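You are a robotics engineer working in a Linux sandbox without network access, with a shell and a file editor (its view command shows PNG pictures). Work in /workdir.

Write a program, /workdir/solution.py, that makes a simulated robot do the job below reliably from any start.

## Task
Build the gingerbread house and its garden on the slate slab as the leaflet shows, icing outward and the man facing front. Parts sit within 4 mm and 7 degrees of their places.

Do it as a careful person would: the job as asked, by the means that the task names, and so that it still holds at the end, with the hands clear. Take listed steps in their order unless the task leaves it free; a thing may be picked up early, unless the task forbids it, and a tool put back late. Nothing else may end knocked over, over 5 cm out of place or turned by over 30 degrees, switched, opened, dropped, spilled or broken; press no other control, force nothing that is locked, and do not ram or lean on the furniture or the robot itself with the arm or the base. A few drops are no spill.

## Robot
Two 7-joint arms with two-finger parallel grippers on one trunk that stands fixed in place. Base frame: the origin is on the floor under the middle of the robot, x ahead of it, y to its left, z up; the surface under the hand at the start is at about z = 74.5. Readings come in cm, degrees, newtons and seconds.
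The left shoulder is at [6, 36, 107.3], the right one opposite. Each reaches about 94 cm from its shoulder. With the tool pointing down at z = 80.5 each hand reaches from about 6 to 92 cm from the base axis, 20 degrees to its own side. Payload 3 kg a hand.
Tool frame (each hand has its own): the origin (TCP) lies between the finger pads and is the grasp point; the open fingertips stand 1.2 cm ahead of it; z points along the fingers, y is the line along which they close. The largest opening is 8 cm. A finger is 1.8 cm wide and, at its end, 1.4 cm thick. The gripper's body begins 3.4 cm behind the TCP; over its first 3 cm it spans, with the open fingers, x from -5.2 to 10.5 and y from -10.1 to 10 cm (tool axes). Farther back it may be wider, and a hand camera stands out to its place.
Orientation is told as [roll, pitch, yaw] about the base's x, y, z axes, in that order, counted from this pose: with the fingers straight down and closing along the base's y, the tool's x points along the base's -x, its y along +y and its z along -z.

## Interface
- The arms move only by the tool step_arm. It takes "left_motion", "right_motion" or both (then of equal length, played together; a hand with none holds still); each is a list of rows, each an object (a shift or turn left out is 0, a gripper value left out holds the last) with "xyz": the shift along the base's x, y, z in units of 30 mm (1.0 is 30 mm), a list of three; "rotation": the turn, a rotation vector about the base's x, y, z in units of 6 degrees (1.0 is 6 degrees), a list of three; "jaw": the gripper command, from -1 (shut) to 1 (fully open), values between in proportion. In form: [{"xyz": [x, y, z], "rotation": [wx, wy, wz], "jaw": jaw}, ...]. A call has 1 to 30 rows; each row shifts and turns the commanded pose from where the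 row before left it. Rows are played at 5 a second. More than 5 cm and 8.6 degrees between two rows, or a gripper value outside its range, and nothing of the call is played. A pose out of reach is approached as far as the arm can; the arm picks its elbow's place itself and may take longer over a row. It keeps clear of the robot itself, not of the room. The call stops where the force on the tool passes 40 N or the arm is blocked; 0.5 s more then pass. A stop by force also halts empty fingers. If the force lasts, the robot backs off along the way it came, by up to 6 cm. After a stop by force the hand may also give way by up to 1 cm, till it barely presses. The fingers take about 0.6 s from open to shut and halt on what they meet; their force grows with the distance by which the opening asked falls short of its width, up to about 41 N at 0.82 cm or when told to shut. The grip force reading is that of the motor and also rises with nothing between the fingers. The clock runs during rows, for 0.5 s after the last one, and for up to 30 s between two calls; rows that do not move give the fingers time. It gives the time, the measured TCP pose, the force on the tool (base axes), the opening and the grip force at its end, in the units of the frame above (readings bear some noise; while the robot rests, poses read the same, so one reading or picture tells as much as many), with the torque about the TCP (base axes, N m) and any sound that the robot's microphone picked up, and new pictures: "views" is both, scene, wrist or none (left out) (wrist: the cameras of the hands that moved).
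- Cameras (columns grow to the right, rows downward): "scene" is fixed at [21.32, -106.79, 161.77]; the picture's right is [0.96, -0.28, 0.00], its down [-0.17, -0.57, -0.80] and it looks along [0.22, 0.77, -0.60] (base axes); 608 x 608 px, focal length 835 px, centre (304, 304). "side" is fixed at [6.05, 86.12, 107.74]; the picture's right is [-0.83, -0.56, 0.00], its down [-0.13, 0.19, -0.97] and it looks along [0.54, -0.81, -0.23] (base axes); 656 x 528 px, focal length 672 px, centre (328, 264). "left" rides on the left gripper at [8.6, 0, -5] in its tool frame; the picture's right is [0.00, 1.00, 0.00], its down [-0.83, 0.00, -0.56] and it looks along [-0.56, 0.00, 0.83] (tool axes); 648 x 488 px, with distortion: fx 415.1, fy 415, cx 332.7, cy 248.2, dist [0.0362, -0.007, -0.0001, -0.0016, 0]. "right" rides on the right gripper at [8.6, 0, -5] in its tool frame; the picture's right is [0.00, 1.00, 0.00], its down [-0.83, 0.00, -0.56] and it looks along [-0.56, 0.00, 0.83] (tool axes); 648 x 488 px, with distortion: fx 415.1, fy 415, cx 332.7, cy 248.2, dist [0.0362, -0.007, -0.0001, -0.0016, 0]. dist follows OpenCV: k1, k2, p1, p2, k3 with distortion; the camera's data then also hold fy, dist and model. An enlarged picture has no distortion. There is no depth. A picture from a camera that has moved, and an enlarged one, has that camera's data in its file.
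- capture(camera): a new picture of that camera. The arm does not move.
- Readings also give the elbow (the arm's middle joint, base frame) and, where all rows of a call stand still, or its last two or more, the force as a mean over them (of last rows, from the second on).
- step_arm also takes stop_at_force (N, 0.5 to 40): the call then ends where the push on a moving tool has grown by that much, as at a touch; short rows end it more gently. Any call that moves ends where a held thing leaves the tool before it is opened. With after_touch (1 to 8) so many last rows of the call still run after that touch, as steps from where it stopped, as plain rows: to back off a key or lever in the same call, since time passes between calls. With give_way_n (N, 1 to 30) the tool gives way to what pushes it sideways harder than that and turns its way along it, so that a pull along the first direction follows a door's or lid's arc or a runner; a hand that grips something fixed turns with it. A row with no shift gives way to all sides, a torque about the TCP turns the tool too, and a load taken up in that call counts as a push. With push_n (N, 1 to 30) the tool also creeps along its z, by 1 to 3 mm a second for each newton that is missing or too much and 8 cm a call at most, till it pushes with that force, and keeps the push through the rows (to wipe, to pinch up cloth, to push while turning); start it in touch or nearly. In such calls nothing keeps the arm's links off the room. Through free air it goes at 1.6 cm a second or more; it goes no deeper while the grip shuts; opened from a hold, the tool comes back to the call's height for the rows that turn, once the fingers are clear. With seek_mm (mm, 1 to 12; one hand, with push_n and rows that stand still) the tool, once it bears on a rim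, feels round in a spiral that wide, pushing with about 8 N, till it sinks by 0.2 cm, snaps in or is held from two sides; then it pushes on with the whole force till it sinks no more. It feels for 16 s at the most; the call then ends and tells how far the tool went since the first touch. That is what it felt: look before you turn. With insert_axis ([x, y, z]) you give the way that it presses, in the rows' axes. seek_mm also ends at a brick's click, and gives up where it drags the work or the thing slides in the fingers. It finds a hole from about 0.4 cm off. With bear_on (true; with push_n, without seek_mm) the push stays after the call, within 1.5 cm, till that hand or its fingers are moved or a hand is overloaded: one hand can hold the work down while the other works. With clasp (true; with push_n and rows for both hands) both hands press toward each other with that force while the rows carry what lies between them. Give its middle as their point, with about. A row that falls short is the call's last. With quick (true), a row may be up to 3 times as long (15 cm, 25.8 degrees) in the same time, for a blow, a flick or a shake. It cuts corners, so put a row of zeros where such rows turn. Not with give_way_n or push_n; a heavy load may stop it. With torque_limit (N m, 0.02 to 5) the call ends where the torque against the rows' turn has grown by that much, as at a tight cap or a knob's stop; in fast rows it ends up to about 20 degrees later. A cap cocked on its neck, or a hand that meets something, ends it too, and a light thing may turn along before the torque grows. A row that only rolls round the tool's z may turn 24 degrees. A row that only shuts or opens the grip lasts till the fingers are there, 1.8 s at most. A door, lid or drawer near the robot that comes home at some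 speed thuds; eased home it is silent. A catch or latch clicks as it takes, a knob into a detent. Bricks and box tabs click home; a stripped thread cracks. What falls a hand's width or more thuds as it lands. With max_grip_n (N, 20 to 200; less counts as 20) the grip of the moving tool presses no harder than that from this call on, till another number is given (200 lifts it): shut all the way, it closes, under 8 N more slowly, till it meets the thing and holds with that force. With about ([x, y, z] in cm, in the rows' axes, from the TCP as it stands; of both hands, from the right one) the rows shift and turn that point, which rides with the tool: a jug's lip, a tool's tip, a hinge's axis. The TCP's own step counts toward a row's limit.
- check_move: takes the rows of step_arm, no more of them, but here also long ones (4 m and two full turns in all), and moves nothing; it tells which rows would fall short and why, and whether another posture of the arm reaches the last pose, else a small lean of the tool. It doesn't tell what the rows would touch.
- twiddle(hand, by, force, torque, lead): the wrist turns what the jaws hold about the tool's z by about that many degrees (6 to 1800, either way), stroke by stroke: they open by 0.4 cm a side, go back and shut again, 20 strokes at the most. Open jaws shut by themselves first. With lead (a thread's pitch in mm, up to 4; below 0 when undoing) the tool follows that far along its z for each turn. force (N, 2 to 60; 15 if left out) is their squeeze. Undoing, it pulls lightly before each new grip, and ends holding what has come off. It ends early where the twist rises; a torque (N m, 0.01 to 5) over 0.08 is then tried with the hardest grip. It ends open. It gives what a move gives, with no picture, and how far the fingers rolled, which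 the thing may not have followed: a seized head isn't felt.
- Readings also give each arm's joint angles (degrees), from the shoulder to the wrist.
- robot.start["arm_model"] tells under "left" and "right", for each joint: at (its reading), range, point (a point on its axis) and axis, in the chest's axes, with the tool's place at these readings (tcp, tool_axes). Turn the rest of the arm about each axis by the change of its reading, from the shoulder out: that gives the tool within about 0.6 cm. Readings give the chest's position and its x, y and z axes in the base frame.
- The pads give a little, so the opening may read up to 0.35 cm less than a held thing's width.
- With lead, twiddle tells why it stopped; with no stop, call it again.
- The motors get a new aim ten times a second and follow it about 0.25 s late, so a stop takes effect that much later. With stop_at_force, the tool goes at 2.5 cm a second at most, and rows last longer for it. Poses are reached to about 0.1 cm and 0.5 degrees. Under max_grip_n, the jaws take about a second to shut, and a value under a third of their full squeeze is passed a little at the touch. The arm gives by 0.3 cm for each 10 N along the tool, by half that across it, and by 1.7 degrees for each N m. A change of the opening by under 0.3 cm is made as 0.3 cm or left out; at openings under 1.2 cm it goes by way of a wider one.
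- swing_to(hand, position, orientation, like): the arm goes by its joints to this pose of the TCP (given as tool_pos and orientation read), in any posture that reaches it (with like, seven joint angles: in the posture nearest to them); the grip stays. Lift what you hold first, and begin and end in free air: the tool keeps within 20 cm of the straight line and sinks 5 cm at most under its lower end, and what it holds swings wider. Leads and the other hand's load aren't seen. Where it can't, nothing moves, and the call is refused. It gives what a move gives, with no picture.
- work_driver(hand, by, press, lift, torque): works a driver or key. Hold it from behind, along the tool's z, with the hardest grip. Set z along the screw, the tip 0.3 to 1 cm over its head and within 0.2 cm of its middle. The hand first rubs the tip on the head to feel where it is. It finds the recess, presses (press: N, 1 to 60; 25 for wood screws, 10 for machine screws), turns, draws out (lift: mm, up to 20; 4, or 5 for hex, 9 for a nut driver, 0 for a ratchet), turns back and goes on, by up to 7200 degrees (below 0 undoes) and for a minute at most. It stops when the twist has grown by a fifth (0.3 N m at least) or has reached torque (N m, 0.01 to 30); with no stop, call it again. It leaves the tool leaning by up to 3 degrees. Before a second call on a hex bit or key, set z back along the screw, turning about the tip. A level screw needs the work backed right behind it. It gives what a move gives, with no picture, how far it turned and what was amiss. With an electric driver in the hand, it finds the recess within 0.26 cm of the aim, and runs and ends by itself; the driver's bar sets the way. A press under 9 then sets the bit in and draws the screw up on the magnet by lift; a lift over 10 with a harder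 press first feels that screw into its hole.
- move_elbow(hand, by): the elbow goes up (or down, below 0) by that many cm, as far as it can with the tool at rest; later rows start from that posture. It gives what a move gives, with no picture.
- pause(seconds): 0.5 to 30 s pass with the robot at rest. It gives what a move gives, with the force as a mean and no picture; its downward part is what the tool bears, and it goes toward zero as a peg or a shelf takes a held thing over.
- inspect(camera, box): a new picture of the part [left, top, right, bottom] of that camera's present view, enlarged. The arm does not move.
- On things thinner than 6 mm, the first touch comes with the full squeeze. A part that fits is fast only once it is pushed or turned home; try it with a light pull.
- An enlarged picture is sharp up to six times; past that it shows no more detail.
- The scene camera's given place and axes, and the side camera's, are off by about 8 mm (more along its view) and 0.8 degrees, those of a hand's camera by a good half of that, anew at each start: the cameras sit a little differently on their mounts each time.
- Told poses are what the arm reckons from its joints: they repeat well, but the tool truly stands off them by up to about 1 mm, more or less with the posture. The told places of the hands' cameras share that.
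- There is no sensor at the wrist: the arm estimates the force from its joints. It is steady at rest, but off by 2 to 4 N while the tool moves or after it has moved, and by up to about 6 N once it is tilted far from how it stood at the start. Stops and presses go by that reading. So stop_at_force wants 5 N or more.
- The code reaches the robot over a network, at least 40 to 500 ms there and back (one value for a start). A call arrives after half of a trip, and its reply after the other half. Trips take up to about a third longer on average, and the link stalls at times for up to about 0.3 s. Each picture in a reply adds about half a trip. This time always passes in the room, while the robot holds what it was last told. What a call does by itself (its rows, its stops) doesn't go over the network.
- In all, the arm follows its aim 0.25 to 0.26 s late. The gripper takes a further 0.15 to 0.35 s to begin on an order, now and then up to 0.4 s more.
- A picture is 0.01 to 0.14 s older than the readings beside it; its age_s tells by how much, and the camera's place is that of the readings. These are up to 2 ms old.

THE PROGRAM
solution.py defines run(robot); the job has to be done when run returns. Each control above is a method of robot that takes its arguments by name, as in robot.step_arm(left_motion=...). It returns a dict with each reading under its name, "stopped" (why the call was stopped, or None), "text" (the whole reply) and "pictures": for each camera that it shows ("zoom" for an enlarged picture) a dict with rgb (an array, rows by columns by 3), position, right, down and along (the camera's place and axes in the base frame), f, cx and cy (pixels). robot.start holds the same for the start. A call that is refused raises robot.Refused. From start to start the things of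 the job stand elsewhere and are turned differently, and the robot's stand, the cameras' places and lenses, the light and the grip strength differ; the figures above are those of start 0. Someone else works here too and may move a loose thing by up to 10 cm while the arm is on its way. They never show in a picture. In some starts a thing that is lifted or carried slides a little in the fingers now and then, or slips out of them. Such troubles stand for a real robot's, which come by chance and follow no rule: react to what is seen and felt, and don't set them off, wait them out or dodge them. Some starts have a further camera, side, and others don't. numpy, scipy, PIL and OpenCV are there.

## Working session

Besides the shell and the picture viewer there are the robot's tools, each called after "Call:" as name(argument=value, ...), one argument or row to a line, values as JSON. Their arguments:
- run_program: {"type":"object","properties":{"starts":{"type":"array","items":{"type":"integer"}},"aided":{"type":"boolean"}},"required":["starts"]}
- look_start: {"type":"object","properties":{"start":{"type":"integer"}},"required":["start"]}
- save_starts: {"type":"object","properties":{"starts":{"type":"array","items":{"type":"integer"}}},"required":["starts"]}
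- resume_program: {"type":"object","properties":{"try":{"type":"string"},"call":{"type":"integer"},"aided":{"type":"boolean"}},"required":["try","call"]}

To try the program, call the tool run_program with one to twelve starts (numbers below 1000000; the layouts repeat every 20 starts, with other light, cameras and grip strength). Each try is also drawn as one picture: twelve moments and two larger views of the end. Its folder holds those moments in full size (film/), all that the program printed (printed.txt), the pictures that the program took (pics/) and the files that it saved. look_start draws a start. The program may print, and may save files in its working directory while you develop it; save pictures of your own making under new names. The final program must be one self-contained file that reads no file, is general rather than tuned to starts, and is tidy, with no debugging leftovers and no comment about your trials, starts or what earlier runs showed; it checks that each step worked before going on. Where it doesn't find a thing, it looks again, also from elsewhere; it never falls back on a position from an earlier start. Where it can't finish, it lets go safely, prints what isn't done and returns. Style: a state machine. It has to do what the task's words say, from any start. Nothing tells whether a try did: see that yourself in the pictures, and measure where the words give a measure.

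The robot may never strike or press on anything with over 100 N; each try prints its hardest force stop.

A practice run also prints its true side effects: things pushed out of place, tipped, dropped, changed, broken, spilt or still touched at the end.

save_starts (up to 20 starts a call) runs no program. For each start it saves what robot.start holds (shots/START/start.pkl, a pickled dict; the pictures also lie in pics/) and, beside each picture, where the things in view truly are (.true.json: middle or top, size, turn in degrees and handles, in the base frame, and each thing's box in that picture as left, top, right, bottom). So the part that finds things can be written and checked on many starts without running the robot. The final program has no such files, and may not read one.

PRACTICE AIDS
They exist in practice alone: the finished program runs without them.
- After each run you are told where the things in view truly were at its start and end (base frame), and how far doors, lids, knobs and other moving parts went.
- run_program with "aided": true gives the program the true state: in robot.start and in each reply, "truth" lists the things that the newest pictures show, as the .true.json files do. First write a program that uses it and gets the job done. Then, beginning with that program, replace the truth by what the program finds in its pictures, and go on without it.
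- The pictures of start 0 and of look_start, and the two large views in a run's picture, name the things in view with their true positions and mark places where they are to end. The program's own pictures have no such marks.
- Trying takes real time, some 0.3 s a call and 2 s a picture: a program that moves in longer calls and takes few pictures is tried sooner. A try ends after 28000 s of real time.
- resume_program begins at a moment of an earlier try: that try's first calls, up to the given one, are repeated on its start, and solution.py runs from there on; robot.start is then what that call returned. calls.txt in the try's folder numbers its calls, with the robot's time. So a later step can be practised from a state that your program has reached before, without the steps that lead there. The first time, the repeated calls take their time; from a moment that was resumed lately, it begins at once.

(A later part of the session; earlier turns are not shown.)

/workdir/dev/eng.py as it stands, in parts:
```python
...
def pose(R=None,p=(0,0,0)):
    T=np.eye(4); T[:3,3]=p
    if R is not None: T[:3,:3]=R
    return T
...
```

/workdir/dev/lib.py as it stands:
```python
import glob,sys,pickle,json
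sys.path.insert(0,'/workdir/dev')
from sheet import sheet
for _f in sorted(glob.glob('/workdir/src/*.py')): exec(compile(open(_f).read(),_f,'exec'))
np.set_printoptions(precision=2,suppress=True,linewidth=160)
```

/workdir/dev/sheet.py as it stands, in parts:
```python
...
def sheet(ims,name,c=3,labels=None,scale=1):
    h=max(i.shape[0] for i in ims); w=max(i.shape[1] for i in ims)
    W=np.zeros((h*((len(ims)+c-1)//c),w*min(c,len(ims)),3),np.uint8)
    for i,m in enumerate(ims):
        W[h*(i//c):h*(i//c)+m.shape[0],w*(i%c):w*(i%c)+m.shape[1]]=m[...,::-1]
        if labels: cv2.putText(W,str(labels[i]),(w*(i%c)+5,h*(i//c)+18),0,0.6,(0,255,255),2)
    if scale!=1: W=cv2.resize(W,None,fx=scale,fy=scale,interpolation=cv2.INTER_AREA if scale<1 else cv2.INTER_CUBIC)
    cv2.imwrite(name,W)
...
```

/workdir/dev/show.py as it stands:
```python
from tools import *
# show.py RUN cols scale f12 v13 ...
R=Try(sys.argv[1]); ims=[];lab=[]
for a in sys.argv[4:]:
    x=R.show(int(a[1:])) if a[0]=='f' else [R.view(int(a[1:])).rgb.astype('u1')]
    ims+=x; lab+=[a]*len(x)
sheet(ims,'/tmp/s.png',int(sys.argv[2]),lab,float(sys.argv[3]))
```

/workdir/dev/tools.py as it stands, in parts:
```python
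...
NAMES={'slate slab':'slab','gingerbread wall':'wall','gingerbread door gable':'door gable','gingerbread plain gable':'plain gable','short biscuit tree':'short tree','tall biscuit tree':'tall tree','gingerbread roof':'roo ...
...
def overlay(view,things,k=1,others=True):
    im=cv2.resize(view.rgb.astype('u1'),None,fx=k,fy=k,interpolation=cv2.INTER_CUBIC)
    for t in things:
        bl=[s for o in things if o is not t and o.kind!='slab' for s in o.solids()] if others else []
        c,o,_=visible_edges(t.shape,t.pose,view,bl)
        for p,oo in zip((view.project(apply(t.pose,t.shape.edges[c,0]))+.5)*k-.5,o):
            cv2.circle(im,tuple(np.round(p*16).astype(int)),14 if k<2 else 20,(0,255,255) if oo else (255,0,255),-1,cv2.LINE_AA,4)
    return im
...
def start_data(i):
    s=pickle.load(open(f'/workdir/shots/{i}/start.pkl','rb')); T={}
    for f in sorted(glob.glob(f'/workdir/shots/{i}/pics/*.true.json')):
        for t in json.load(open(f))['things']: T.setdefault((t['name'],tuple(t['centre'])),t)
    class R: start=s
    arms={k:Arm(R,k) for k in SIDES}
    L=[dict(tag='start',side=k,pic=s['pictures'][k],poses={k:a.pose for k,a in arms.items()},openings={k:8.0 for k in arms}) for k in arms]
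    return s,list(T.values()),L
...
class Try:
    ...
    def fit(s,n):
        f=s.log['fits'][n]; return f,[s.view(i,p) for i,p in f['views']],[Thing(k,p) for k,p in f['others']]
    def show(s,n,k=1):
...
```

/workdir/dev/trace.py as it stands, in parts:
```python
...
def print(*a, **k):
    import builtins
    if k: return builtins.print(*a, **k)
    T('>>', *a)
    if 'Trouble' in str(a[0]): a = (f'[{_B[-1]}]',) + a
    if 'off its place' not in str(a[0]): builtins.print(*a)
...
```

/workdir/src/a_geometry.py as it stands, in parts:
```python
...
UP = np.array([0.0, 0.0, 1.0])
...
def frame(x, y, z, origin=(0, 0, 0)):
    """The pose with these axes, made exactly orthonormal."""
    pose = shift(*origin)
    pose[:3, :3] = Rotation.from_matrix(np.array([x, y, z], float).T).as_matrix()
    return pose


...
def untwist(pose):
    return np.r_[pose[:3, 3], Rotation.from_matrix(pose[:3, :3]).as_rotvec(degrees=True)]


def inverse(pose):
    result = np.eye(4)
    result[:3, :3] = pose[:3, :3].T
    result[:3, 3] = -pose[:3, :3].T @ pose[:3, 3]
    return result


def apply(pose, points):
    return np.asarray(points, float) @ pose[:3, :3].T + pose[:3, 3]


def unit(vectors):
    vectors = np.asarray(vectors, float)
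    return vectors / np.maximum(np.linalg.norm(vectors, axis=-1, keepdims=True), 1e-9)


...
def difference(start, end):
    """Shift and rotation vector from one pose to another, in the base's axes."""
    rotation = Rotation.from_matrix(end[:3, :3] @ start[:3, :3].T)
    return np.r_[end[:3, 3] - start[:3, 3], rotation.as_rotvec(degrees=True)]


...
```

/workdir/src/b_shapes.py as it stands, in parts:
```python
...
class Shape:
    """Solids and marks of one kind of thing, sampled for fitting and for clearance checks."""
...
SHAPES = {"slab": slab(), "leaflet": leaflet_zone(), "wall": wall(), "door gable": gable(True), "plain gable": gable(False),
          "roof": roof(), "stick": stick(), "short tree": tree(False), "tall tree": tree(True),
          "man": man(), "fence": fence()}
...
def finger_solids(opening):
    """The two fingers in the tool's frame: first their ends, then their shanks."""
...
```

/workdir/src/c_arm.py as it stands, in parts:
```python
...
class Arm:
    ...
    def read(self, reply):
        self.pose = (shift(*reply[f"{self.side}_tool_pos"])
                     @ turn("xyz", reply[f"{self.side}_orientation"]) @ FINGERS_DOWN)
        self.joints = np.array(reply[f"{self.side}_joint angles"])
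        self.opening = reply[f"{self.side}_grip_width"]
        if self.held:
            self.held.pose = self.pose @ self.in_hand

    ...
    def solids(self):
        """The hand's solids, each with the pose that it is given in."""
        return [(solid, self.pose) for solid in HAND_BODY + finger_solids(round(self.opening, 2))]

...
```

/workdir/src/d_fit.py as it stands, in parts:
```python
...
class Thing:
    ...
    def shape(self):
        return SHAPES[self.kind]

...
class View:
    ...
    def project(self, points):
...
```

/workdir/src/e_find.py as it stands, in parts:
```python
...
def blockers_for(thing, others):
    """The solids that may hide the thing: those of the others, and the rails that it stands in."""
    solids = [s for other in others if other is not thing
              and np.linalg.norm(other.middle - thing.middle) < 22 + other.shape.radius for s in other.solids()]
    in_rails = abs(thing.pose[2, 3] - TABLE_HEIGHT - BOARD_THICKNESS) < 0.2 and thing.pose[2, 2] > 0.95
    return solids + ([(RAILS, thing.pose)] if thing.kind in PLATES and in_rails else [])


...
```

```bash
cd /workdir; for s in 2 4 5; do echo "== $s"; grep -nE "STOP|SHORT|REFUSED|>>|identify|search" runs/010_start$s/trace.txt | cut -c1-210; done; echo == 7; grep -nE "STOP|SHORT|REFUSED|>>|identify|search" runs/010_start7/trace.txt | cut -c1-330 | head -30; echo == 3; sed -n 10,22p runs/010_start3/trace.txt | cut -c1-260
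```

```text
== 2
2:   identify#0 v[0] 1/1 2s slab [52.1 -7.9 75.7] 0.55
11:   identify#7 v[7, 8, 9, 10] 13/13 44s stick [ 56.4 -37.3  76.7] 0.69; roof [ 44.8 -31.8  76.3] 0.67; man [ 63.  -32.3  78.6] 0.67; roof [ 37.2 -47.5  76.3] 0.65; fence [ 63.1 -42.3  76.9] 0.65; short tree [
33:>> left wall: 0.2 mm and 0.6 degrees off its place
41:>> Trouble: the wall is no longer between the fingers
50:>> Trouble: the wall is no longer between the fingers
73:>> right wall: 0.2 mm and 0.5 degrees off its place
95:>> door gable: 1.2 mm and 0.3 degrees off its place
120:>> plain gable: 1.3 mm and 0.3 degrees off its place
145:>> left roof: 1.3 mm and 0.3 degrees off its place
170:>> right roof: 1.1 mm and 0.4 degrees off its place
192:>> candy stick: 1.0 mm and 0.3 degrees off its place
214:>> left short tree: 0.7 mm and 0.7 degrees off its place
239:>> right short tree: 0.7 mm and 0.4 degrees off its place
254:>> Trouble: the tall tree is not seen in the fingers
== 4
2:   identify#0 v[0] 1/1 2s slab [49.5  8.  75.8] 0.53
11:   identify#7 v[7, 8, 9, 10] 13/13 41s roof [ 36.6 -34.5  76.3] 0.65; stick [ 51.6 -22.4  76.7] 0.62; man [ 58.1 -17.4  78.8] 0.61; short tree [42.6 48.1 78.4] 0.57; wall [35.1 36.9 78.4] 0.57; roof [ 36.9 -
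17:   REFUSED swing_to it found no way there; nothing moved
18:   REFUSED swing_to it found no way there; nothing moved
35:>> left wall: 0.4 mm and 0.5 degrees off its place
57:>> right wall: 0.6 mm and 0.4 degrees off its place
79:>> door gable: 1.0 mm and 0.2 degrees off its place
101:>> plain gable: 0.6 mm and 0.5 degrees off its place
126:>> left roof: 2.8 mm and 1.9 degrees off its place
127:search [left roof] call 177 t 265.9 real 346
128:   identify#66 v[69, 70, 71] 0/1 11s 
129:>> Trouble: the roof is not to be seen
== 5
2:   identify#0 v[0] 1/1 2s slab [45.7 -5.5 75.4] 0.50
11:   identify#7 v[7, 8, 9, 10] 13/13 43s short tree [42.4 34.6 78.4] 0.63; stick [ 51.6 -37.5  76.7] 0.63; short tree [35.4 34.5 78.4] 0.62; wall [35.6 23.  78.4] 0.60; roof [ 43.3 -47.1  76.3] 0.59; wall [42.
33:>> left wall: 0.6 mm and 0.3 degrees off its place
55:>> right wall: 0.4 mm and 0.3 degrees off its place
77:>> door gable: 1.2 mm and 0.3 degrees off its place
99:>> plain gable: 1.2 mm and 0.2 degrees off its place
124:>> left roof: 5.0 mm and 1.6 degrees off its place
125:search [left roof] call 176 t 320.9 real 388
126:   identify#66 v[69, 70, 71] 0/1 10s 
127:>> Trouble: the roof is not to be seen
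== 7
2:   identify#0 v[0] 1/1 3s slab [38.4 -5.1 75.6] 0.59
11:   identify#7 v[7, 8, 9, 10] 13/13 52s short tree [31.1 32.7 78.4] 0.70; roof [ 37.8 -44.7  76.3] 0.70; short tree [38.1 32.6 78.4] 0.68; man [ 53.8 -34.5  78.6] 0.62; stick [ 46.6 -38.5  76.7] 0.60; wall [30.9 21.2 78.4] 0.57; tall tree [45.7 32.5 79.4] 0.53; wall [37.9 21.1 78.4] 0.50; tall tree [53.7 32.3 79.4] 0.49; door 
33:>> left wall: 0.4 mm and 0.4 degrees off its place
55:>> right wall: 0.1 mm and 0.4 degrees off its place
77:>> door gable: 0.3 mm and 0.3 degrees off its place
99:>> plain gable: 0.4 mm and 0.3 degrees off its place
121:>> left roof: 0.8 mm and 0.5 degrees off its place
131:   STOP right stopped in row 4 (right hand): the held thing left the tool; the commanded pose is now the measured one ['heard: thud'] [-0.5, -0.1, -0.8] [37.92, -44.75, 90.84] w 0.22
132:>> Trouble: the roof slipped out of the fingers
134:search [right roof] call 189 t 310.8 real 388
135:   identify#66 v[69, 70, 71] 1/1 9s roof [ 37.8 -44.5  76.3] 0.66
145:   STOP right stopped (right hand): the held thing left the tool; the commanded pose is now the measured one [] [-0.8, 1.2, 0.6] [43.78, -18.23, 92.24] w 0.22
146:>> Trouble: the roof slipped out of the fingers
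148:search [right roof] call 211 t 364.7 real 441
149:   identify#70 v[75, 76, 77] 1/1 13s roof [ 41.8 -18.5  77.7] 0.57
171:>> right roof: 1.1 mm and 0.6 degrees off its place
193:>> candy stick: 0.2 mm and 0.6 degrees off its place
199:>> Trouble: there is no way to the short tree
206:>> Trouble: there is no way to the short tree
213:>> Trouble: there is no way to the short tree
220:>> Trouble: there is no way to the short tree
227:>> Trouble: there is no way to the short tree
234:>> Trouble: there is no way to the short tree
241:>> Trouble: there is no way to the short tree
245:>> Not done: left short tree, right short tree, left tall tree, right tall tree, man, fence
== 3
survey [] call 16 t 26.7 real 26
   identify#7 v[7, 8, 9, 10] 13/13 52s roof [ 37.7 -26.1  76.5] 0.63; roof [ 40.6 -43.8  76.3] 0.61; stick [ 49.  -32.1  76.8] 0.61; man [ 55.7 -27.3  78.8] 0.59; short tree [43.7 38.5 78.3] 0.59; short tree [36.7 39.  78.3] 0.56; wall [42.8 27.  78.3] 0.52; w
choose [] call 24 t 38.2 real 89
locate [left wall] call 24 t 38.2 real 89
   fit#8 wall v[11] merit 0.86 [ 0.08 -0.01  0.01 -0.41 -0.26 -0.48]
   plan right [ 0.   -0.    4.45] w 0.7 tilt 0 0 drop 0.05 cost 1.4 3s
pick [left wall] call 26 t 62.1 real 105
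>> Trouble: there is no way to the wall
recover [left wall] call 29 t 71.7 real 112
choose [left wall] call 29 t 71.7 real 112
locate [left wall] call 29 t 71.7 real 112
   fit#9 wall v[12] merit 0.86 [ 0.01 -0.04 -0.01 -0.15 -0.25 -0.04]
   plan right [ 0.   -0.    4.45] w 0.7 tilt 0 0 drop 0.05 cost 1.4 3s
```

```bash
cd /workdir && export PYTHONPATH=dev:$PYTHONPATH; sed -n 103,128p runs/010_start4/trace.txt | cut -c1-200; sed -n 103,126p runs/010_start5/trace.txt | cut -c1-200
```

```text
locate [left roof] call 144 t 218.4 real 290
   fit#52 roof v[55] merit 0.61 [-0.07 -0.02 -0.11 -0.24  0.1   0.03]
   plan right [-0.43  0.    2.24] w 1.7 tilt 30 10 drop 0.05 cost 2.2 2s
pick [left roof] call 146 t 221.2 real 295
   fit#53 roof v[56] merit 0.65 [-0.01  0.03  0.09  0.38 -0.05  0.04]
   fit#54 roof v[57] merit 0.64 [-0.02 -0.04  0.02  0.08  0.12 -0.17]
   closed 1.66
aim [left roof] call 154 t 239.8 real 309
align [left roof] call 160 t 255.2 real 327
   fit#55 slab v[58] merit 0.52 [-0.03 -0.04 -0.04  0.01 -0.02 -0.01]
   fit#56 slab v[59, 60] merit 0.59 [-0.23  0.1  -0.09 -0.04 -0.15 -0.34]
   fit#57 roof v[58, 60] merit 0.40 ('tool', array([ 0.69,  0.02,  0.63,  0.08,  3.78, -0.1 ]))
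   fit#58 slab v[61] merit 0.39 [ 0.12 -0.11  0.18  0.2  -0.05 -0.15]
   fit#59 slab v[62, 63] merit 0.59 [-0.24  0.1  -0.1  -0.06 -0.13 -0.38]
   fit#60 roof v[61, 63] merit 0.42 ('tool', array([ 0.06,  0.01, -0.07,  0.06, -0.71, -0.08]))
insert [left roof] call 168 t 258.9 real 335
   fit#61 slab v[64] merit 0.23 [-0.06 -0.04 -0.04 -0.06  0.02 -0.03]
   fit#62 slab v[65, 66] merit 0.56 [-0.23  0.09 -0.13  0.1  -0.08 -0.33]
   fit#63 roof v[64, 66] merit 0.39 ('tool', array([0.04, 0.01, 0.06, 0.07, 0.51, 0.13]))
release [left roof] call 173 t 262.4 real 342
check [left roof] call 175 t 265.9 real 345
   fit#64 slab v[67] merit 0.45 [-0.01 -0.04 -0.04  0.03 -0.08  0.01]
   fit#65 roof v[67, 68] merit 0.06 [ 0.2   0.09  0.17 -1.91 -0.02 -0.23]
>> left roof: 2.8 mm and 1.9 degrees off its place
search [left roof] call 177 t 265.9 real 346
   identify#66 v[69, 70, 71] 0/1 11s 
   plan right [-0.43  0.    2.24] w 1.7 tilt 30 10 drop 0.05 cost 2.0 1s
pick [left roof] call 145 t 272.3 real 336
   fit#53 roof v[56] merit 0.59 [ 0.01 -0.08  0.02 -0.43 -0.12  0.36]
   fit#54 roof v[57] merit 0.62 [-0.1  -0.04  0.02  0.09  0.26 -0.2 ]
   closed 1.65
aim [left roof] call 153 t 287.8 real 349
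align [left roof] call 159 t 304.2 real 366
   fit#55 slab v[58] merit 0.42 [-0.06 -0.01 -0.02  0.02 -0.08  0.03]
   fit#56 slab v[59, 60] merit 0.62 [-0.07 -0.04  0.02 -0.1   0.02  0.05]
   fit#57 roof v[58, 60] merit 0.50 ('tool', array([ 0.61, -0.18,  0.45, -0.27,  3.02,  0.96]))
   fit#58 slab v[61] merit 0.36 [ 0.08 -0.03  0.17  0.34 -0.05  0.  ]
   fit#59 slab v[62, 63] merit 0.61 [-0.07 -0.04  0.02 -0.11 -0.03  0.06]
   fit#60 roof v[61, 63] merit 0.52 ('tool', array([ 0.06,  0.01,  0.02,  0.12,  0.36, -0.1 ]))
insert [left roof] call 167 t 311.2 real 376
   fit#61 slab v[64] merit 0.28 [-0.05 -0.06 -0.01 -0.03  0.01 -0.03]
   fit#62 slab v[65, 66] merit 0.63 [-0.07 -0.04  0.01 -0.1   0.06  0.04]
   fit#63 roof v[64, 66] merit 0.51 ('tool', array([-0.04,  0.  , -0.  ,  0.02, -0.4 ,  0.06]))
release [left roof] call 172 t 315.2 real 383
check [left roof] call 174 t 320.9 real 386
   fit#64 slab v[67] merit 0.40 [-0.05  0.   -0.03  0.07  0.    0.05]
   fit#65 roof v[67, 68] merit 0.07 [-0.23 -0.28  0.38 -1.55 -0.18 -0.04]
>> left roof: 5.0 mm and 1.6 degrees off its place
search [left roof] call 176 t 320.9 real 388
   identify#66 v[69, 70, 71] 0/1 10s 
```

```bash
cd /workdir && export PYTHONPATH=dev:$PYTHONPATH; python3 dev/show.py 010_start4 3 0.8 f63 v67 v68 v69 v70
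```

```text
(no output)
```

View /tmp/s.png

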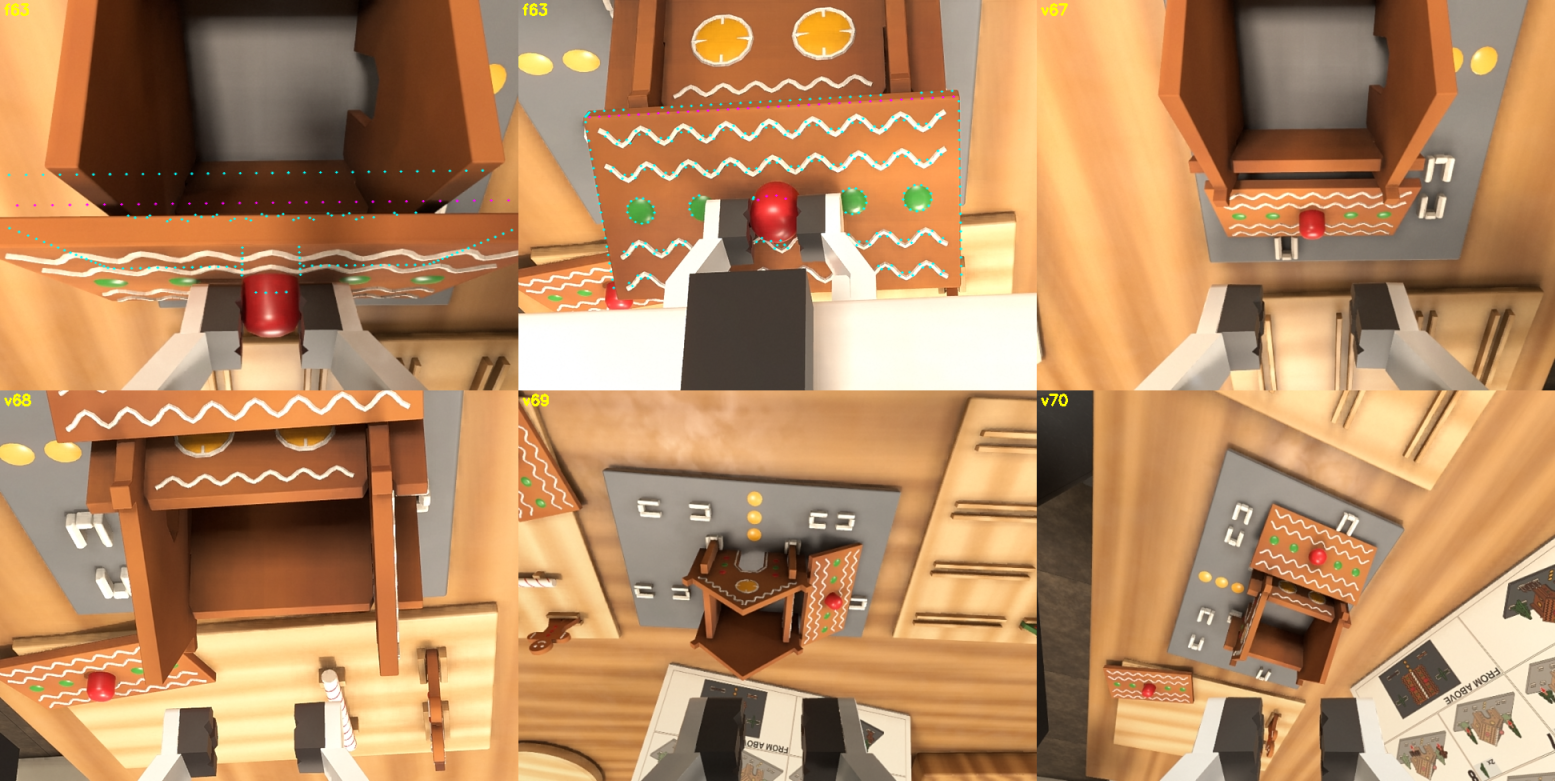

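```bash
cd /workdir && export PYTHONPATH=dev:$PYTHONPATH; cat > /tmp/a.py <<'E'
from tools import *
for run in ('010_start4','010_start5','010_start2','010_start7'):
    R=Try(run)
    n=[i for i,f in enumerate(R.log['fits']) if f.get('kind')=='roof' and f['pivot'] is not None][0]
    f,V,O=R.fit(n); t=Thing('roof',f['pose']); bl=blockers_for(t,O); pv=f['pivot']
    def rep(name,views,spread):
        r=fit(t.shape,t.pose,views,spread,bl,pv); print(run,name,untwist(inverse(pv)@r.pose@inverse(t.pose)@pv),round(r.support,2),round(r.seen))
        return r
    rep('both',V,f['spread']); rep('own',V[:1],f['spread']); rep('helper',V[1:],f['spread']); rep('both small',V,(.1,.1,.1,.5,1,.5))
    print('  helper dir in tool',unit(apply(inverse(pv),t.middle)-apply(inverse(pv),V[1].eye)))
R=Try('010_start4'); f,V,O=R.fit(57)
ims=[overlay(v,[Thing('roof',f['pose'])]) for v in V]
sheet(ims,'/tmp/s.png',2,['',''],1)
E
python3 /tmp/a.py
```

```text
010_start4 both [ 0.69  0.02  0.63  0.08  3.78 -0.1 ] 0.55 462
010_start4 own [-0.14  0.    0.06  0.2   0.62  0.18] 0.47 93
010_start4 helper [ 0.62  0.03  0.58  0.65  3.81 -0.75] 0.67 328
010_start4 both small [-0.05 -0.03 -0.01 -0.09  1.09  0.06] 0.42 422
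  helper dir in tool [0.81 0.12 0.57]
010_start5 both [ 0.61 -0.18  0.45 -0.27  3.02  0.96] 0.58 433
010_start5 own [-0.16  0.02  0.62  0.09  7.44  0.34] 0.5 103
010_start5 helper [ 0.6  -0.2   0.46 -0.58  3.39  1.3 ] 0.7 321
010_start5 both small [ 0.09 -0.09  0.04  0.14  2.91  0.62] 0.47 411
  helper dir in tool [ 0.81 -0.12  0.58]
010_start2 both [-0.33  0.19  0.13 -0.06  1.08 -0.32] 0.56 456
010_start2 own [-0.43  0.13  0.19 -0.23 -0.53 -0.18] 0.62 249
010_start2 helper [-0.36  0.11  0.04  1.26  0.68 -1.04] 0.65 225
010_start2 both small [-0.32  0.18  0.12 -0.07  0.88 -0.32] 0.56 463
  helper dir in tool [0.41 0.64 0.65]
010_start7 both [-0.11 -0.02  0.08  0.98  0.1   0.92] 0.55 562
010_start7 own [-0.19 -0.17  0.13 -0.1  -0.75 -0.  ] 0.65 274
010_start7 helper [-0.26  0.18  0.29  0.88 -0.87  0.67] 0.63 274
010_start7 both small [-0.1  -0.03  0.07  0.9   0.11  0.85] 0.55 563
  helper dir in tool [-0.53  0.54  0.65]
```

View /tmp/s.png

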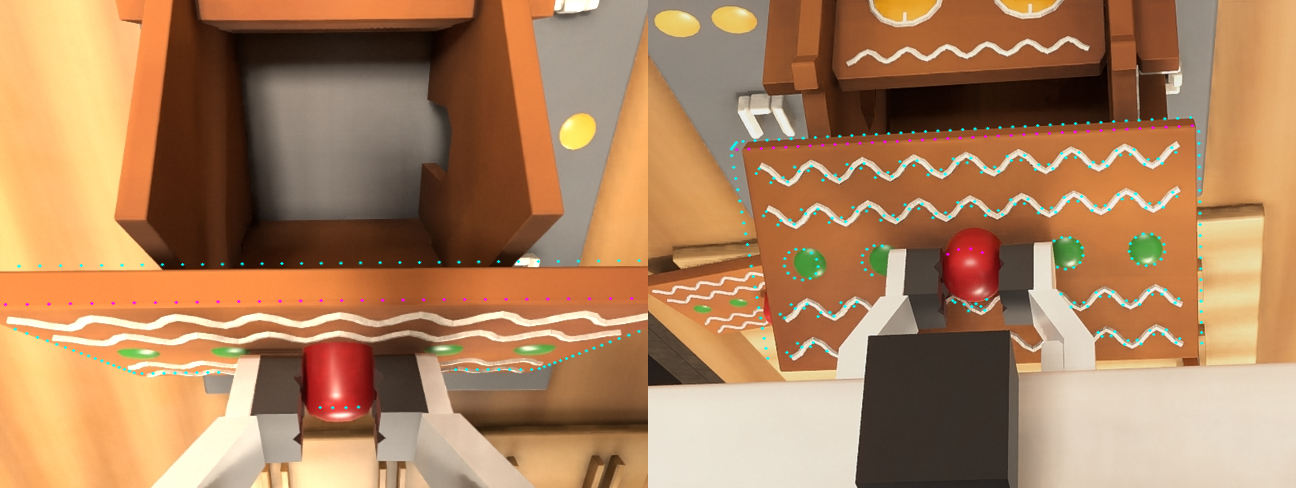

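```bash
cd /workdir && export PYTHONPATH=dev:$PYTHONPATH; cat > /tmp/a.py <<'E'
from tools import *
R=Try('010_start4'); f,V,O=R.fit(57); g,W,_=R.fit(56)
T=[t for t in O if t.kind!='leaflet' and np.linalg.norm(t.middle-O[0].middle)<12]+[Thing('roof',f['pose'])]
for v in (W[0],V[1]): print(v.focal,v.centre,v.size,R.log['views'][v.index]['box'],np.linalg.norm(v.eye-T[-1].middle))
W[0].pose=V[1].pose
ims=[overlay(W[0],T,3)[400:1150,500:1500],overlay(V[1],T,1.5)]
sheet(ims,'/tmp/s.png',2,['',''],1)
print(open(R.files[60].replace('.png','.json')).read()); print(open(R.files[59].replace('.png','.json')).read())
E
python3 /tmp/a.py | tr -d ' \n' | cut -c1-1800
```

```text
[415.1415.][332.2247.7][648488]None35.87177882396027[1258.41258.4][343.2266.5][648488][219,160,433,321]35.86836615836066{"position":[57.94,43.9,102.66],"right":[0.9843,-0.1765,0.0014],"down":[-0.0756,-0.4145,0.9069],"along":[-0.1596,-0.8928,-0.4213],"f":1258.4,"cx":343.7,"cy":267.0,"age_s":0.045}{"position":[57.95,43.9,102.65],"right":[0.9842,-0.1767,0.0015],"down":[-0.0757,-0.4144,0.907],"along":[-0.1597,-0.8928,-0.4212],"f":415.1,"cx":332.7,"cy":248.2,"fy":415.0,"dist":[0.0362,-0.007,-0.0001,-0.0016,0],"model":"radial","age_s":0.018}
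```

View /tmp/s.png

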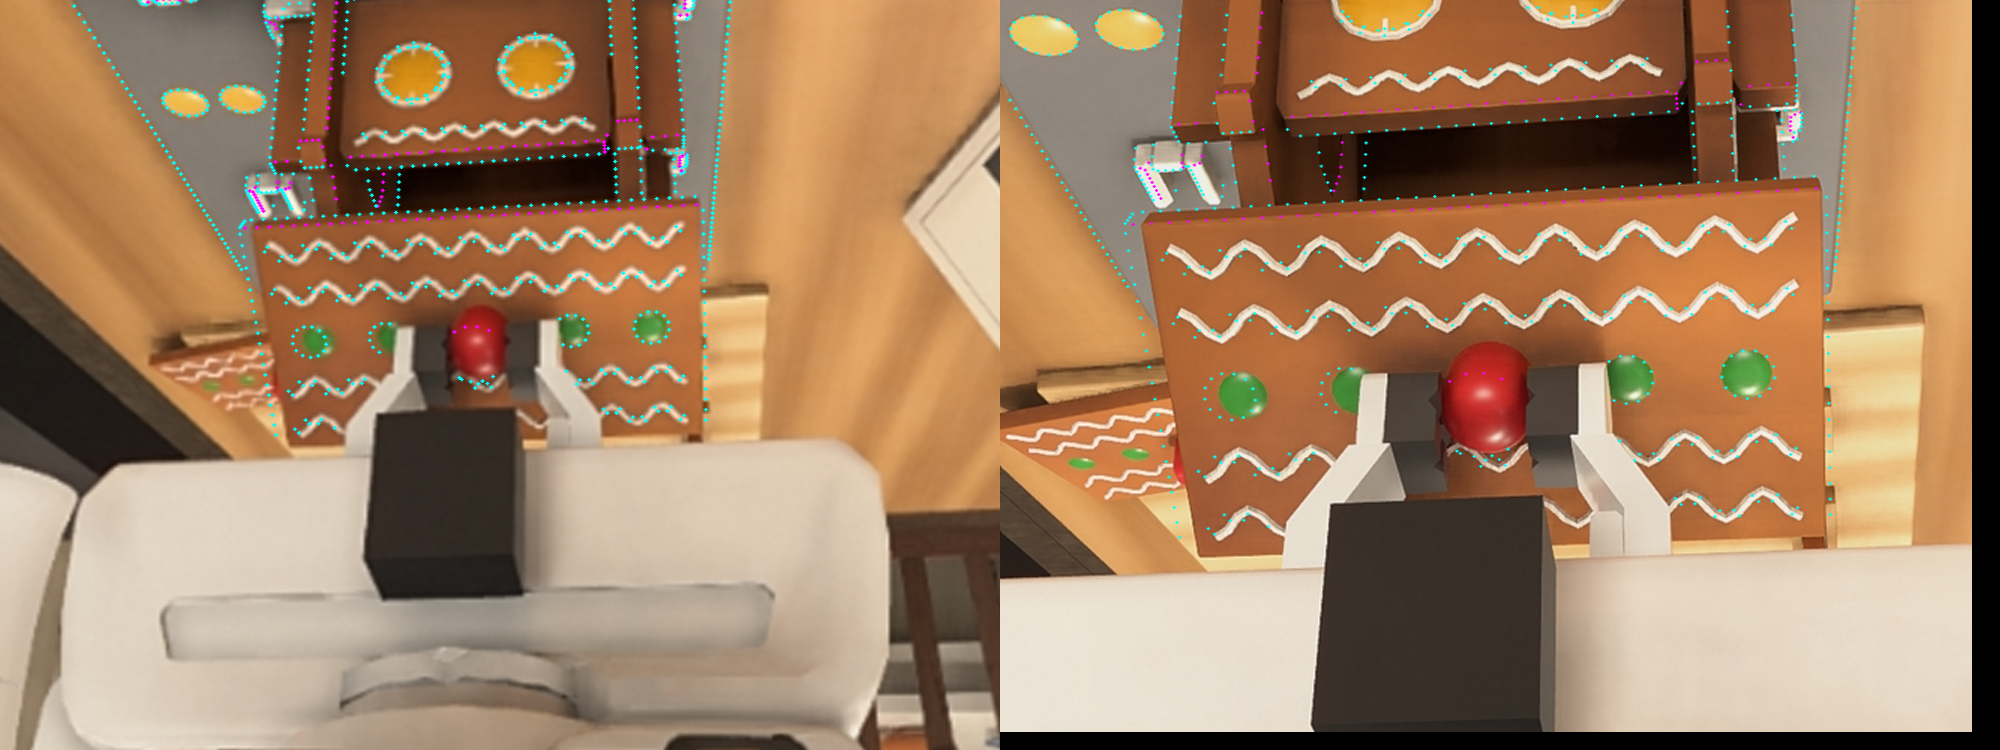

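```bash
cd /workdir && export PYTHONPATH=dev:$PYTHONPATH; cat > /tmp/a.py <<'E'
from tools import *
S=defaultdict(lambda: defaultdict(list))
for i in range(20):
    s,T,L=start_data(i)
    for t in T:
        if t['name'] in NAMES: S[t['name']][tuple(t['size'])].append(i)
for k,v in S.items(): print(k,{a:sorted(set(b)) if len(v)>1 else '' for a,b in v.items()})
print(T[5])
R=Try('010_start4')
for n in (52,53,54):
    f,V,O=R.fit(n); t=Thing('roof',f['result']); r=fit(t.shape,t.pose,V,(1,1,1,2,2,2),blockers_for(t,O)); print(n,t.pose[:3,3],r.pose[:3,3],r.support,unit(t.middle-V[0].eye),np.linalg.norm(t.middle-V[0].eye))
print([ (t['name'],t['centre'],t['size']) for t in R.log['truth'][55] if 'roof' in t['name']])
sheet(R.show(52,1.5)+R.show(53,1.5),'/tmp/s.png',2,['',''],1)
E
python3 /tmp/a.py
```

```text
slate slab {(31.0, 21.0, 2.2): ''}
gingerbread wall {(12.4, 0.7, 6.0): ''}
gingerbread door gable {(13.3, 0.7, 11.2): ''}
short biscuit tree {(5.6, 0.7, 6.0): ''}
tall biscuit tree {(5.6, 0.7, 8.0): ''}
gingerbread roof {(7.2, 13.0, 2.3): ''}
gingerbread plain gable {(13.3, 0.7, 11.2): ''}
gingerbread man {(4.8, 0.7, 6.6): ''}
chocolate biscuit fence {(6.4, 0.7, 3.4): ''}
candy stick {(1.0, 1.0, 13.0): ''}
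{'name': 'gingerbread roof', 'centre': [47.0, -35.4, 76.4], 'size': [7.2, 13.0, 2.3], 'yaw': -93.0, 'tilt': 0, 'foot_top_z': [75.3, 77.6]}
52 [ 36.54 -34.48  75.2 ] [ 36.54 -34.49  75.2 ] 0.7033385372173022 [ 0.1  -0.55 -0.83] 36.46053301714235
53 [ 36.53 -34.46  75.29] [ 36.53 -34.45  75.29] 0.6495540304865846 [-0.7  -0.59 -0.41] 13.910631801484204
54 [ 36.51 -34.5   75.3 ] [ 36.21 -34.78  74.97] 0.6129027690070126 [-0.75 -0.64 -0.18] 10.62486722242794
[('gingerbread roof', [36.8, -15.1, 76.4], [7.2, 13.0, 2.3]), ('gingerbread roof', [36.5, -34.5, 76.4], [7.2, 13.0, 2.3])]
```

View /tmp/s.png

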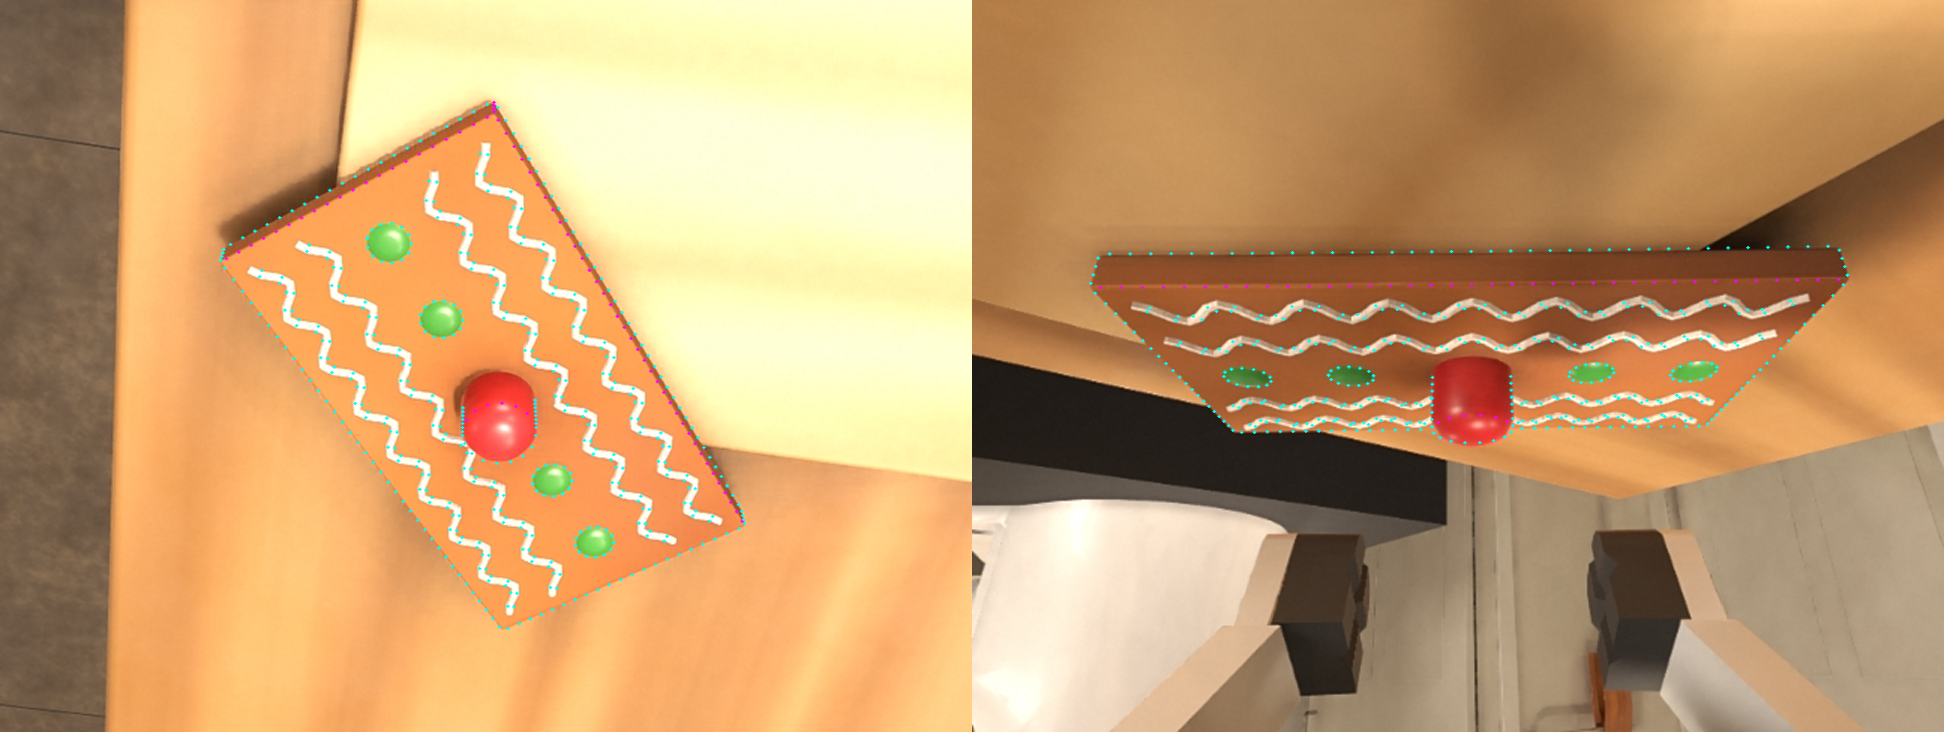

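```bash
cd /workdir && export PYTHONPATH=dev:$PYTHONPATH; cat > /tmp/a.py <<'E'
from tools import *
R=Try('010_start4'); f,V,O=R.fit(57)
T=[t for t in O if t.kind!='leaflet' and np.linalg.norm(t.middle-O[0].middle)<12]+[Thing('roof',f['pose'])]
d=R.log['views'][60]
SHAPES['f']=Shape(finger_solids(round(d['openings']['right'],2)),step=0.15)
V[1].hands=[]
print(apply(inverse(O[0].pose),T[-1].middle), untwist(inverse(O[0].pose)@T[-1].pose), d['poses']['right'], f['pivot'], R.log['views'][58]['poses']['right'])
print([ (t['centre'],t['yaw'],t['tilt']) for t in R.log['truth'][60] if 'roof' in t['name']], T[-1].middle, Thing('roof',f['result']).middle)
ims=[overlay(V[0],T,1.5),overlay(V[1],[Thing('f',d['poses']['right'])],1.5)]
sheet(ims,'/tmp/s.png',2,['',''],1)
E
python3 /tmp/a.py
```

```text
[-3.5   2.49 11.61] [ -2.84   2.49  10.82 -61.51   0.09 169.  ] [[-0.06 -1.   -0.01 52.23]
 [-0.98  0.06 -0.17 12.15]
 [ 0.17  0.   -0.98 88.7 ]
 [ 0.    0.    0.    1.  ]] [[-0.06 -1.   -0.01 52.23]
 [-0.98  0.06 -0.17 12.15]
 [ 0.17  0.   -0.98 88.7 ]
 [ 0.    0.    0.    1.  ]] [[-0.06 -1.   -0.01 52.23]
 [-0.98  0.06 -0.17 12.15]
 [ 0.17  0.   -0.98 88.7 ]
 [ 0.    0.    0.    1.  ]]
[([36.8, -15.1, 76.4], 103.0, 0), ([52.2, 11.8, 87.6], -94.0, 40)] [52.2 11.7 87.5] [52.14 10.83 87.03]
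```

View /tmp/s.png

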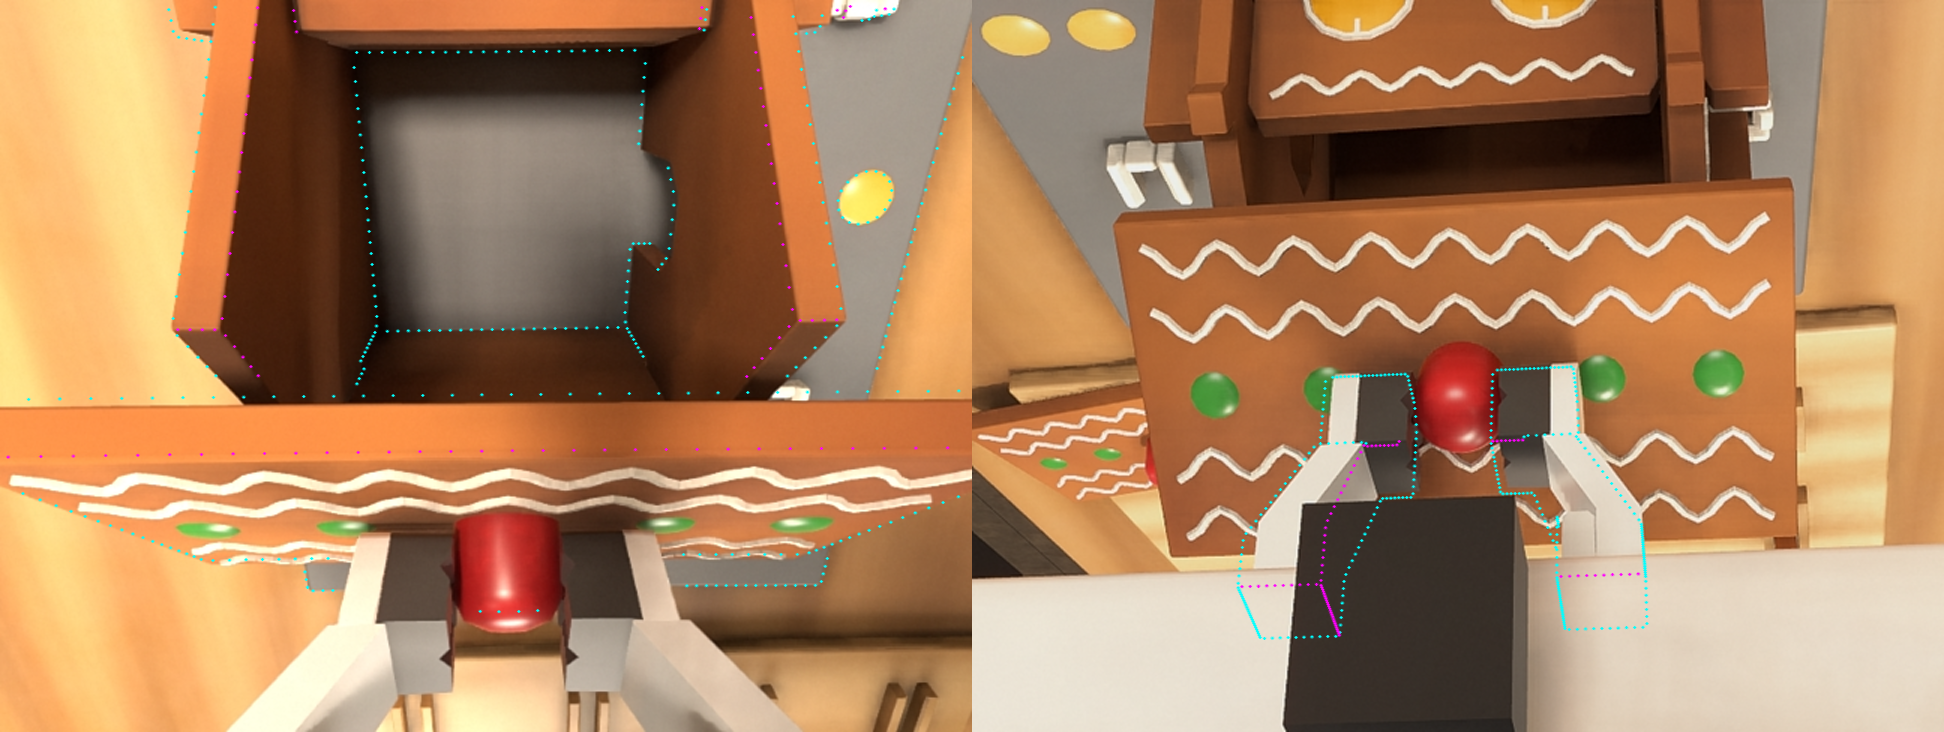

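```bash
cd /workdir && export PYTHONPATH=dev:$PYTHONPATH; cat > /tmp/a.py <<'E'
from tools import *
R=Try('010_start4'); f,V,O=R.fit(57)
T=[t for t in O if t.kind!='leaflet' and np.linalg.norm(t.middle-O[0].middle)<12]+[Thing('roof',f['pose'])]
v=V[1]
print('told-anchored',difference(R.log['views'][60]['pose'],v.pose), 'eye',v.eye)
for t in T:
    bl=blockers_for(t,T); ray=unit(t.middle-v.eye); x=unit(np.cross(ray,UP)); pv=frame(x,np.cross(ray,x),ray,t.middle)
    r=fit(t.shape,t.pose,[v],(.3,.3,1,1,1,1),bl,pv); print(t.kind,t.middle,untwist(inverse(pv)@r.pose@inverse(t.pose)@pv),round(r.support,2),round(r.seen))
t=T[-1]; print(v.project(apply(t.pose,t.shape.solids[0].corners)).round(0).tolist())
print([ (x['name'][-6:],x['centre']) for x in R.log['truth'][60] if 'ginger' in x['name']])
print(open('runs/010_start4/trace.txt').read().split('mounts')[1])
print(open('runs/010_start5/trace.txt').read().split('mounts')[1])
print(''.join(open('runs/010_start4/trace.txt').readlines()[2:9]))
E
python3 /tmp/a.py
```

```text
told-anchored [ 0.09 -0.07  0.1   0.04  0.15  0.34] eye [ 58.32  43.57 102.77]
slab [49.52  8.34 75.59] [ 0.02 -0.01  0.09 -0.18 -0.11  0.02] 0.63 142
wall [52.23 12.71 78.9 ] [-0.01 -0.06  0.13 -0.08  0.2   0.16] 0.71 113
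wall [51.83  3.73 78.89] [ 0.13 -0.01  0.19  0.02  0.06 -0.09] 0.89 5
door gable [47.51  8.35 81.49] [-0.   -0.03  0.25  0.09  0.2  -0.  ] 0.54 25
plain gable [56.5   7.9  81.49] [-0.01 -0.03 -0.01 -0.03  0.05 -0.11] 0.6 14
roof [52.2 11.7 87.5] [-0.09  0.05  0.9   2.61 -1.21  0.44] 0.66 327
[[552.0, 346.0], [549.0, 117.0], [89.0, 141.0], [127.0, 361.0], [553.0, 358.0], [550.0, 125.0], [82.0, 149.0], [122.0, 372.0]]
[('d wall', [52.1, 12.6, 78.9]), (' gable', [47.4, 8.3, 81.5]), ('d roof', [36.8, -15.1, 76.4]), ('d wall', [51.6, 3.6, 78.9]), (' gable', [56.4, 7.8, 81.5]), ('d roof', [52.2, 11.8, 87.6]), ('ad man', [58.0, -17.5, 78.6]), ('eaflet', [82.9, 11.6, 87.8])]
 [array([ 0.31,  0.06,  0.1 ,  0.02,  0.05, -0.3 ]), array([-0.13,  0.56, -0.32, -0.19,  0.19,  0.48])] slab [ 49.52   8.34  75.89  -0.    -0.   -93.14]

 [array([ 0.21,  0.19, -0.84, -0.4 ,  0.01, -0.19]), array([ 0.17,  0.1 ,  0.14, -0.26,  0.29,  0.21])] slab [ 46.22  -5.63  75.91   0.     0.   -87.82]

calibrate_cameras [] call 3 t 4.6 real 6
   fit#1 slab v[1] merit 0.52 [-0.42  0.25  0.01  0.2  -0.15 -0.03]
   fit#2 slab v[2] merit 0.48 [ 0.04 -0.14  0.12  0.18 -0.1  -0.08]
   fit#3 slab v[3] merit 0.57 [-0.13  0.05  0.08  0.1  -0.02 -0.03]
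   fit#4 slab v[4] merit 0.53 [-0.22 -0.26 -0.67 -0.25 -0.54  0.64]
   fit#5 slab v[5] merit 0.49 [-0.5   0.07 -0.62 -0.38  0.29  0.68]
   fit#6 slab v[6] merit 0.47 [-0.61 -0.25 -0.45 -0.34  0.15  0.82]
```

```bash
cd /workdir && export PYTHONPATH=dev:$PYTHONPATH; cat > /tmp/a.py <<'E'
from tools import *
for run in ('010_start4','010_start5','010_start2','010_start7'):
  R=Try(run); print(run)
  for n,f in enumerate(R.log['fits']):
    if f.get('kind')=='roof':
        f,V,O=R.fit(n)
        for v in V:
            t=Thing('roof',f['pose']); ray=unit(t.middle-v.eye); x=unit(np.cross(ray,UP)); pv=frame(x,np.cross(ray,x),ray,t.middle)
            r=fit(t.shape,f['result'],[v],(.3,.3,1,2,2,2),blockers_for(t,O),pv); m=apply(r.pose,(0,0,1.15))
            tr=[np.array(x['centre']) for x in R.log['truth'].get(v.index,[]) if 'roof' in x['name']]
            if not tr or np.linalg.norm(t.middle-v.eye)<20: continue
            tr=min(tr,key=lambda c:np.linalg.norm(c-m)); d=R.log['views'][v.index]
            print(' ',n,v.index,d['side'],d['state'],'dist',round(np.linalg.norm(tr-v.eye)),(m-tr)@pv[:3,:3],round(r.support,2),'facing',round(-ray@r.pose[:3,2],2))
E
python3 /tmp/a.py
```

```text
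010_start4
  52 55 right locate dist 36 [-0.04  0.04  0.04] 0.7 facing 0.83
  57 60 left align dist 36 [-0.1   0.06  0.92] 0.67 facing 0.93
  60 63 left align dist 35 [-0.09  0.07  0.96] 0.7 facing 0.9
  63 66 left insert dist 36 [-0.05  0.06  0.81] 0.67 facing 0.92
  65 68 left check dist 36 [-1.85 -8.76  3.16] 0.13 facing 0.94
010_start5
  52 55 right locate dist 28 [ 0.04 -0.06  0.04] 0.64 facing 0.82
  57 60 left align dist 37 [-0.08 -0.03  0.74] 0.7 facing 0.92
  60 63 left align dist 36 [-0.08  0.03  0.92] 0.7 facing 0.91
  63 66 left insert dist 37 [-0.15  0.04  0.86] 0.7 facing 0.92
  65 68 left check dist 37 [ 0.74 -9.25  2.53] 0.14 facing 0.95
010_start2
  61 64 right locate dist 27 [-0.12 -0.01 -0.3 ] 0.7 facing 0.82
  66 69 left align dist 36 [ 0.27 -0.11 -0.05] 0.65 facing 0.72
  69 72 left align dist 36 [ 0.28 -0.15  0.15] 0.64 facing 0.73
  72 75 left insert dist 37 [ 0.33 -0.15  0.24] 0.6 facing 0.75
  74 77 left check dist 37 [ 0.23 -0.18 -0.08] 0.65 facing 0.77
  75 78 right locate dist 27 [-0.23  0.01 -0.35] 0.8 facing 0.81
  80 83 left align dist 36 [ 0.17 -0.23  0.59] 0.6 facing 0.48
  83 86 left align dist 36 [ 0.21 -0.18  0.78] 0.6 facing 0.49
  86 89 left insert dist 38 [ 0.19 -0.16  0.79] 0.6 facing 0.49
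  88 91 left check dist 38 [ 0.19 -0.17 -0.07] 0.6 facing 0.49
010_start7
  52 55 right locate dist 27 [-0.05  0.06  0.01] 0.64 facing 0.48
  57 60 right align dist 35 [0.06 0.11 0.56] 0.64 facing 0.5
  60 63 right insert dist 37 [0.02 0.09 0.66] 0.64 facing 0.52
  62 65 right check dist 37 [ 0.1   0.04 -0.17] 0.61 facing 0.51
  63 66 right locate dist 27 [-0.    0.01 -0.08] 0.75 facing 0.82
  67 72 right locate dist 27 [-0.07 -0.06 -0.05] 0.76 facing 0.82
  71 78 right locate dist 27 [ 0.03 -0.11  0.03] 0.69 facing 0.82
  76 83 left align dist 36 [0.01 0.11 0.68] 0.61 facing 0.52
  79 86 left insert dist 37 [0.09 0.13 0.75] 0.64 facing 0.53
  81 88 left check dist 37 [ 0.05  0.07 -0.09] 0.63 facing 0.53
```

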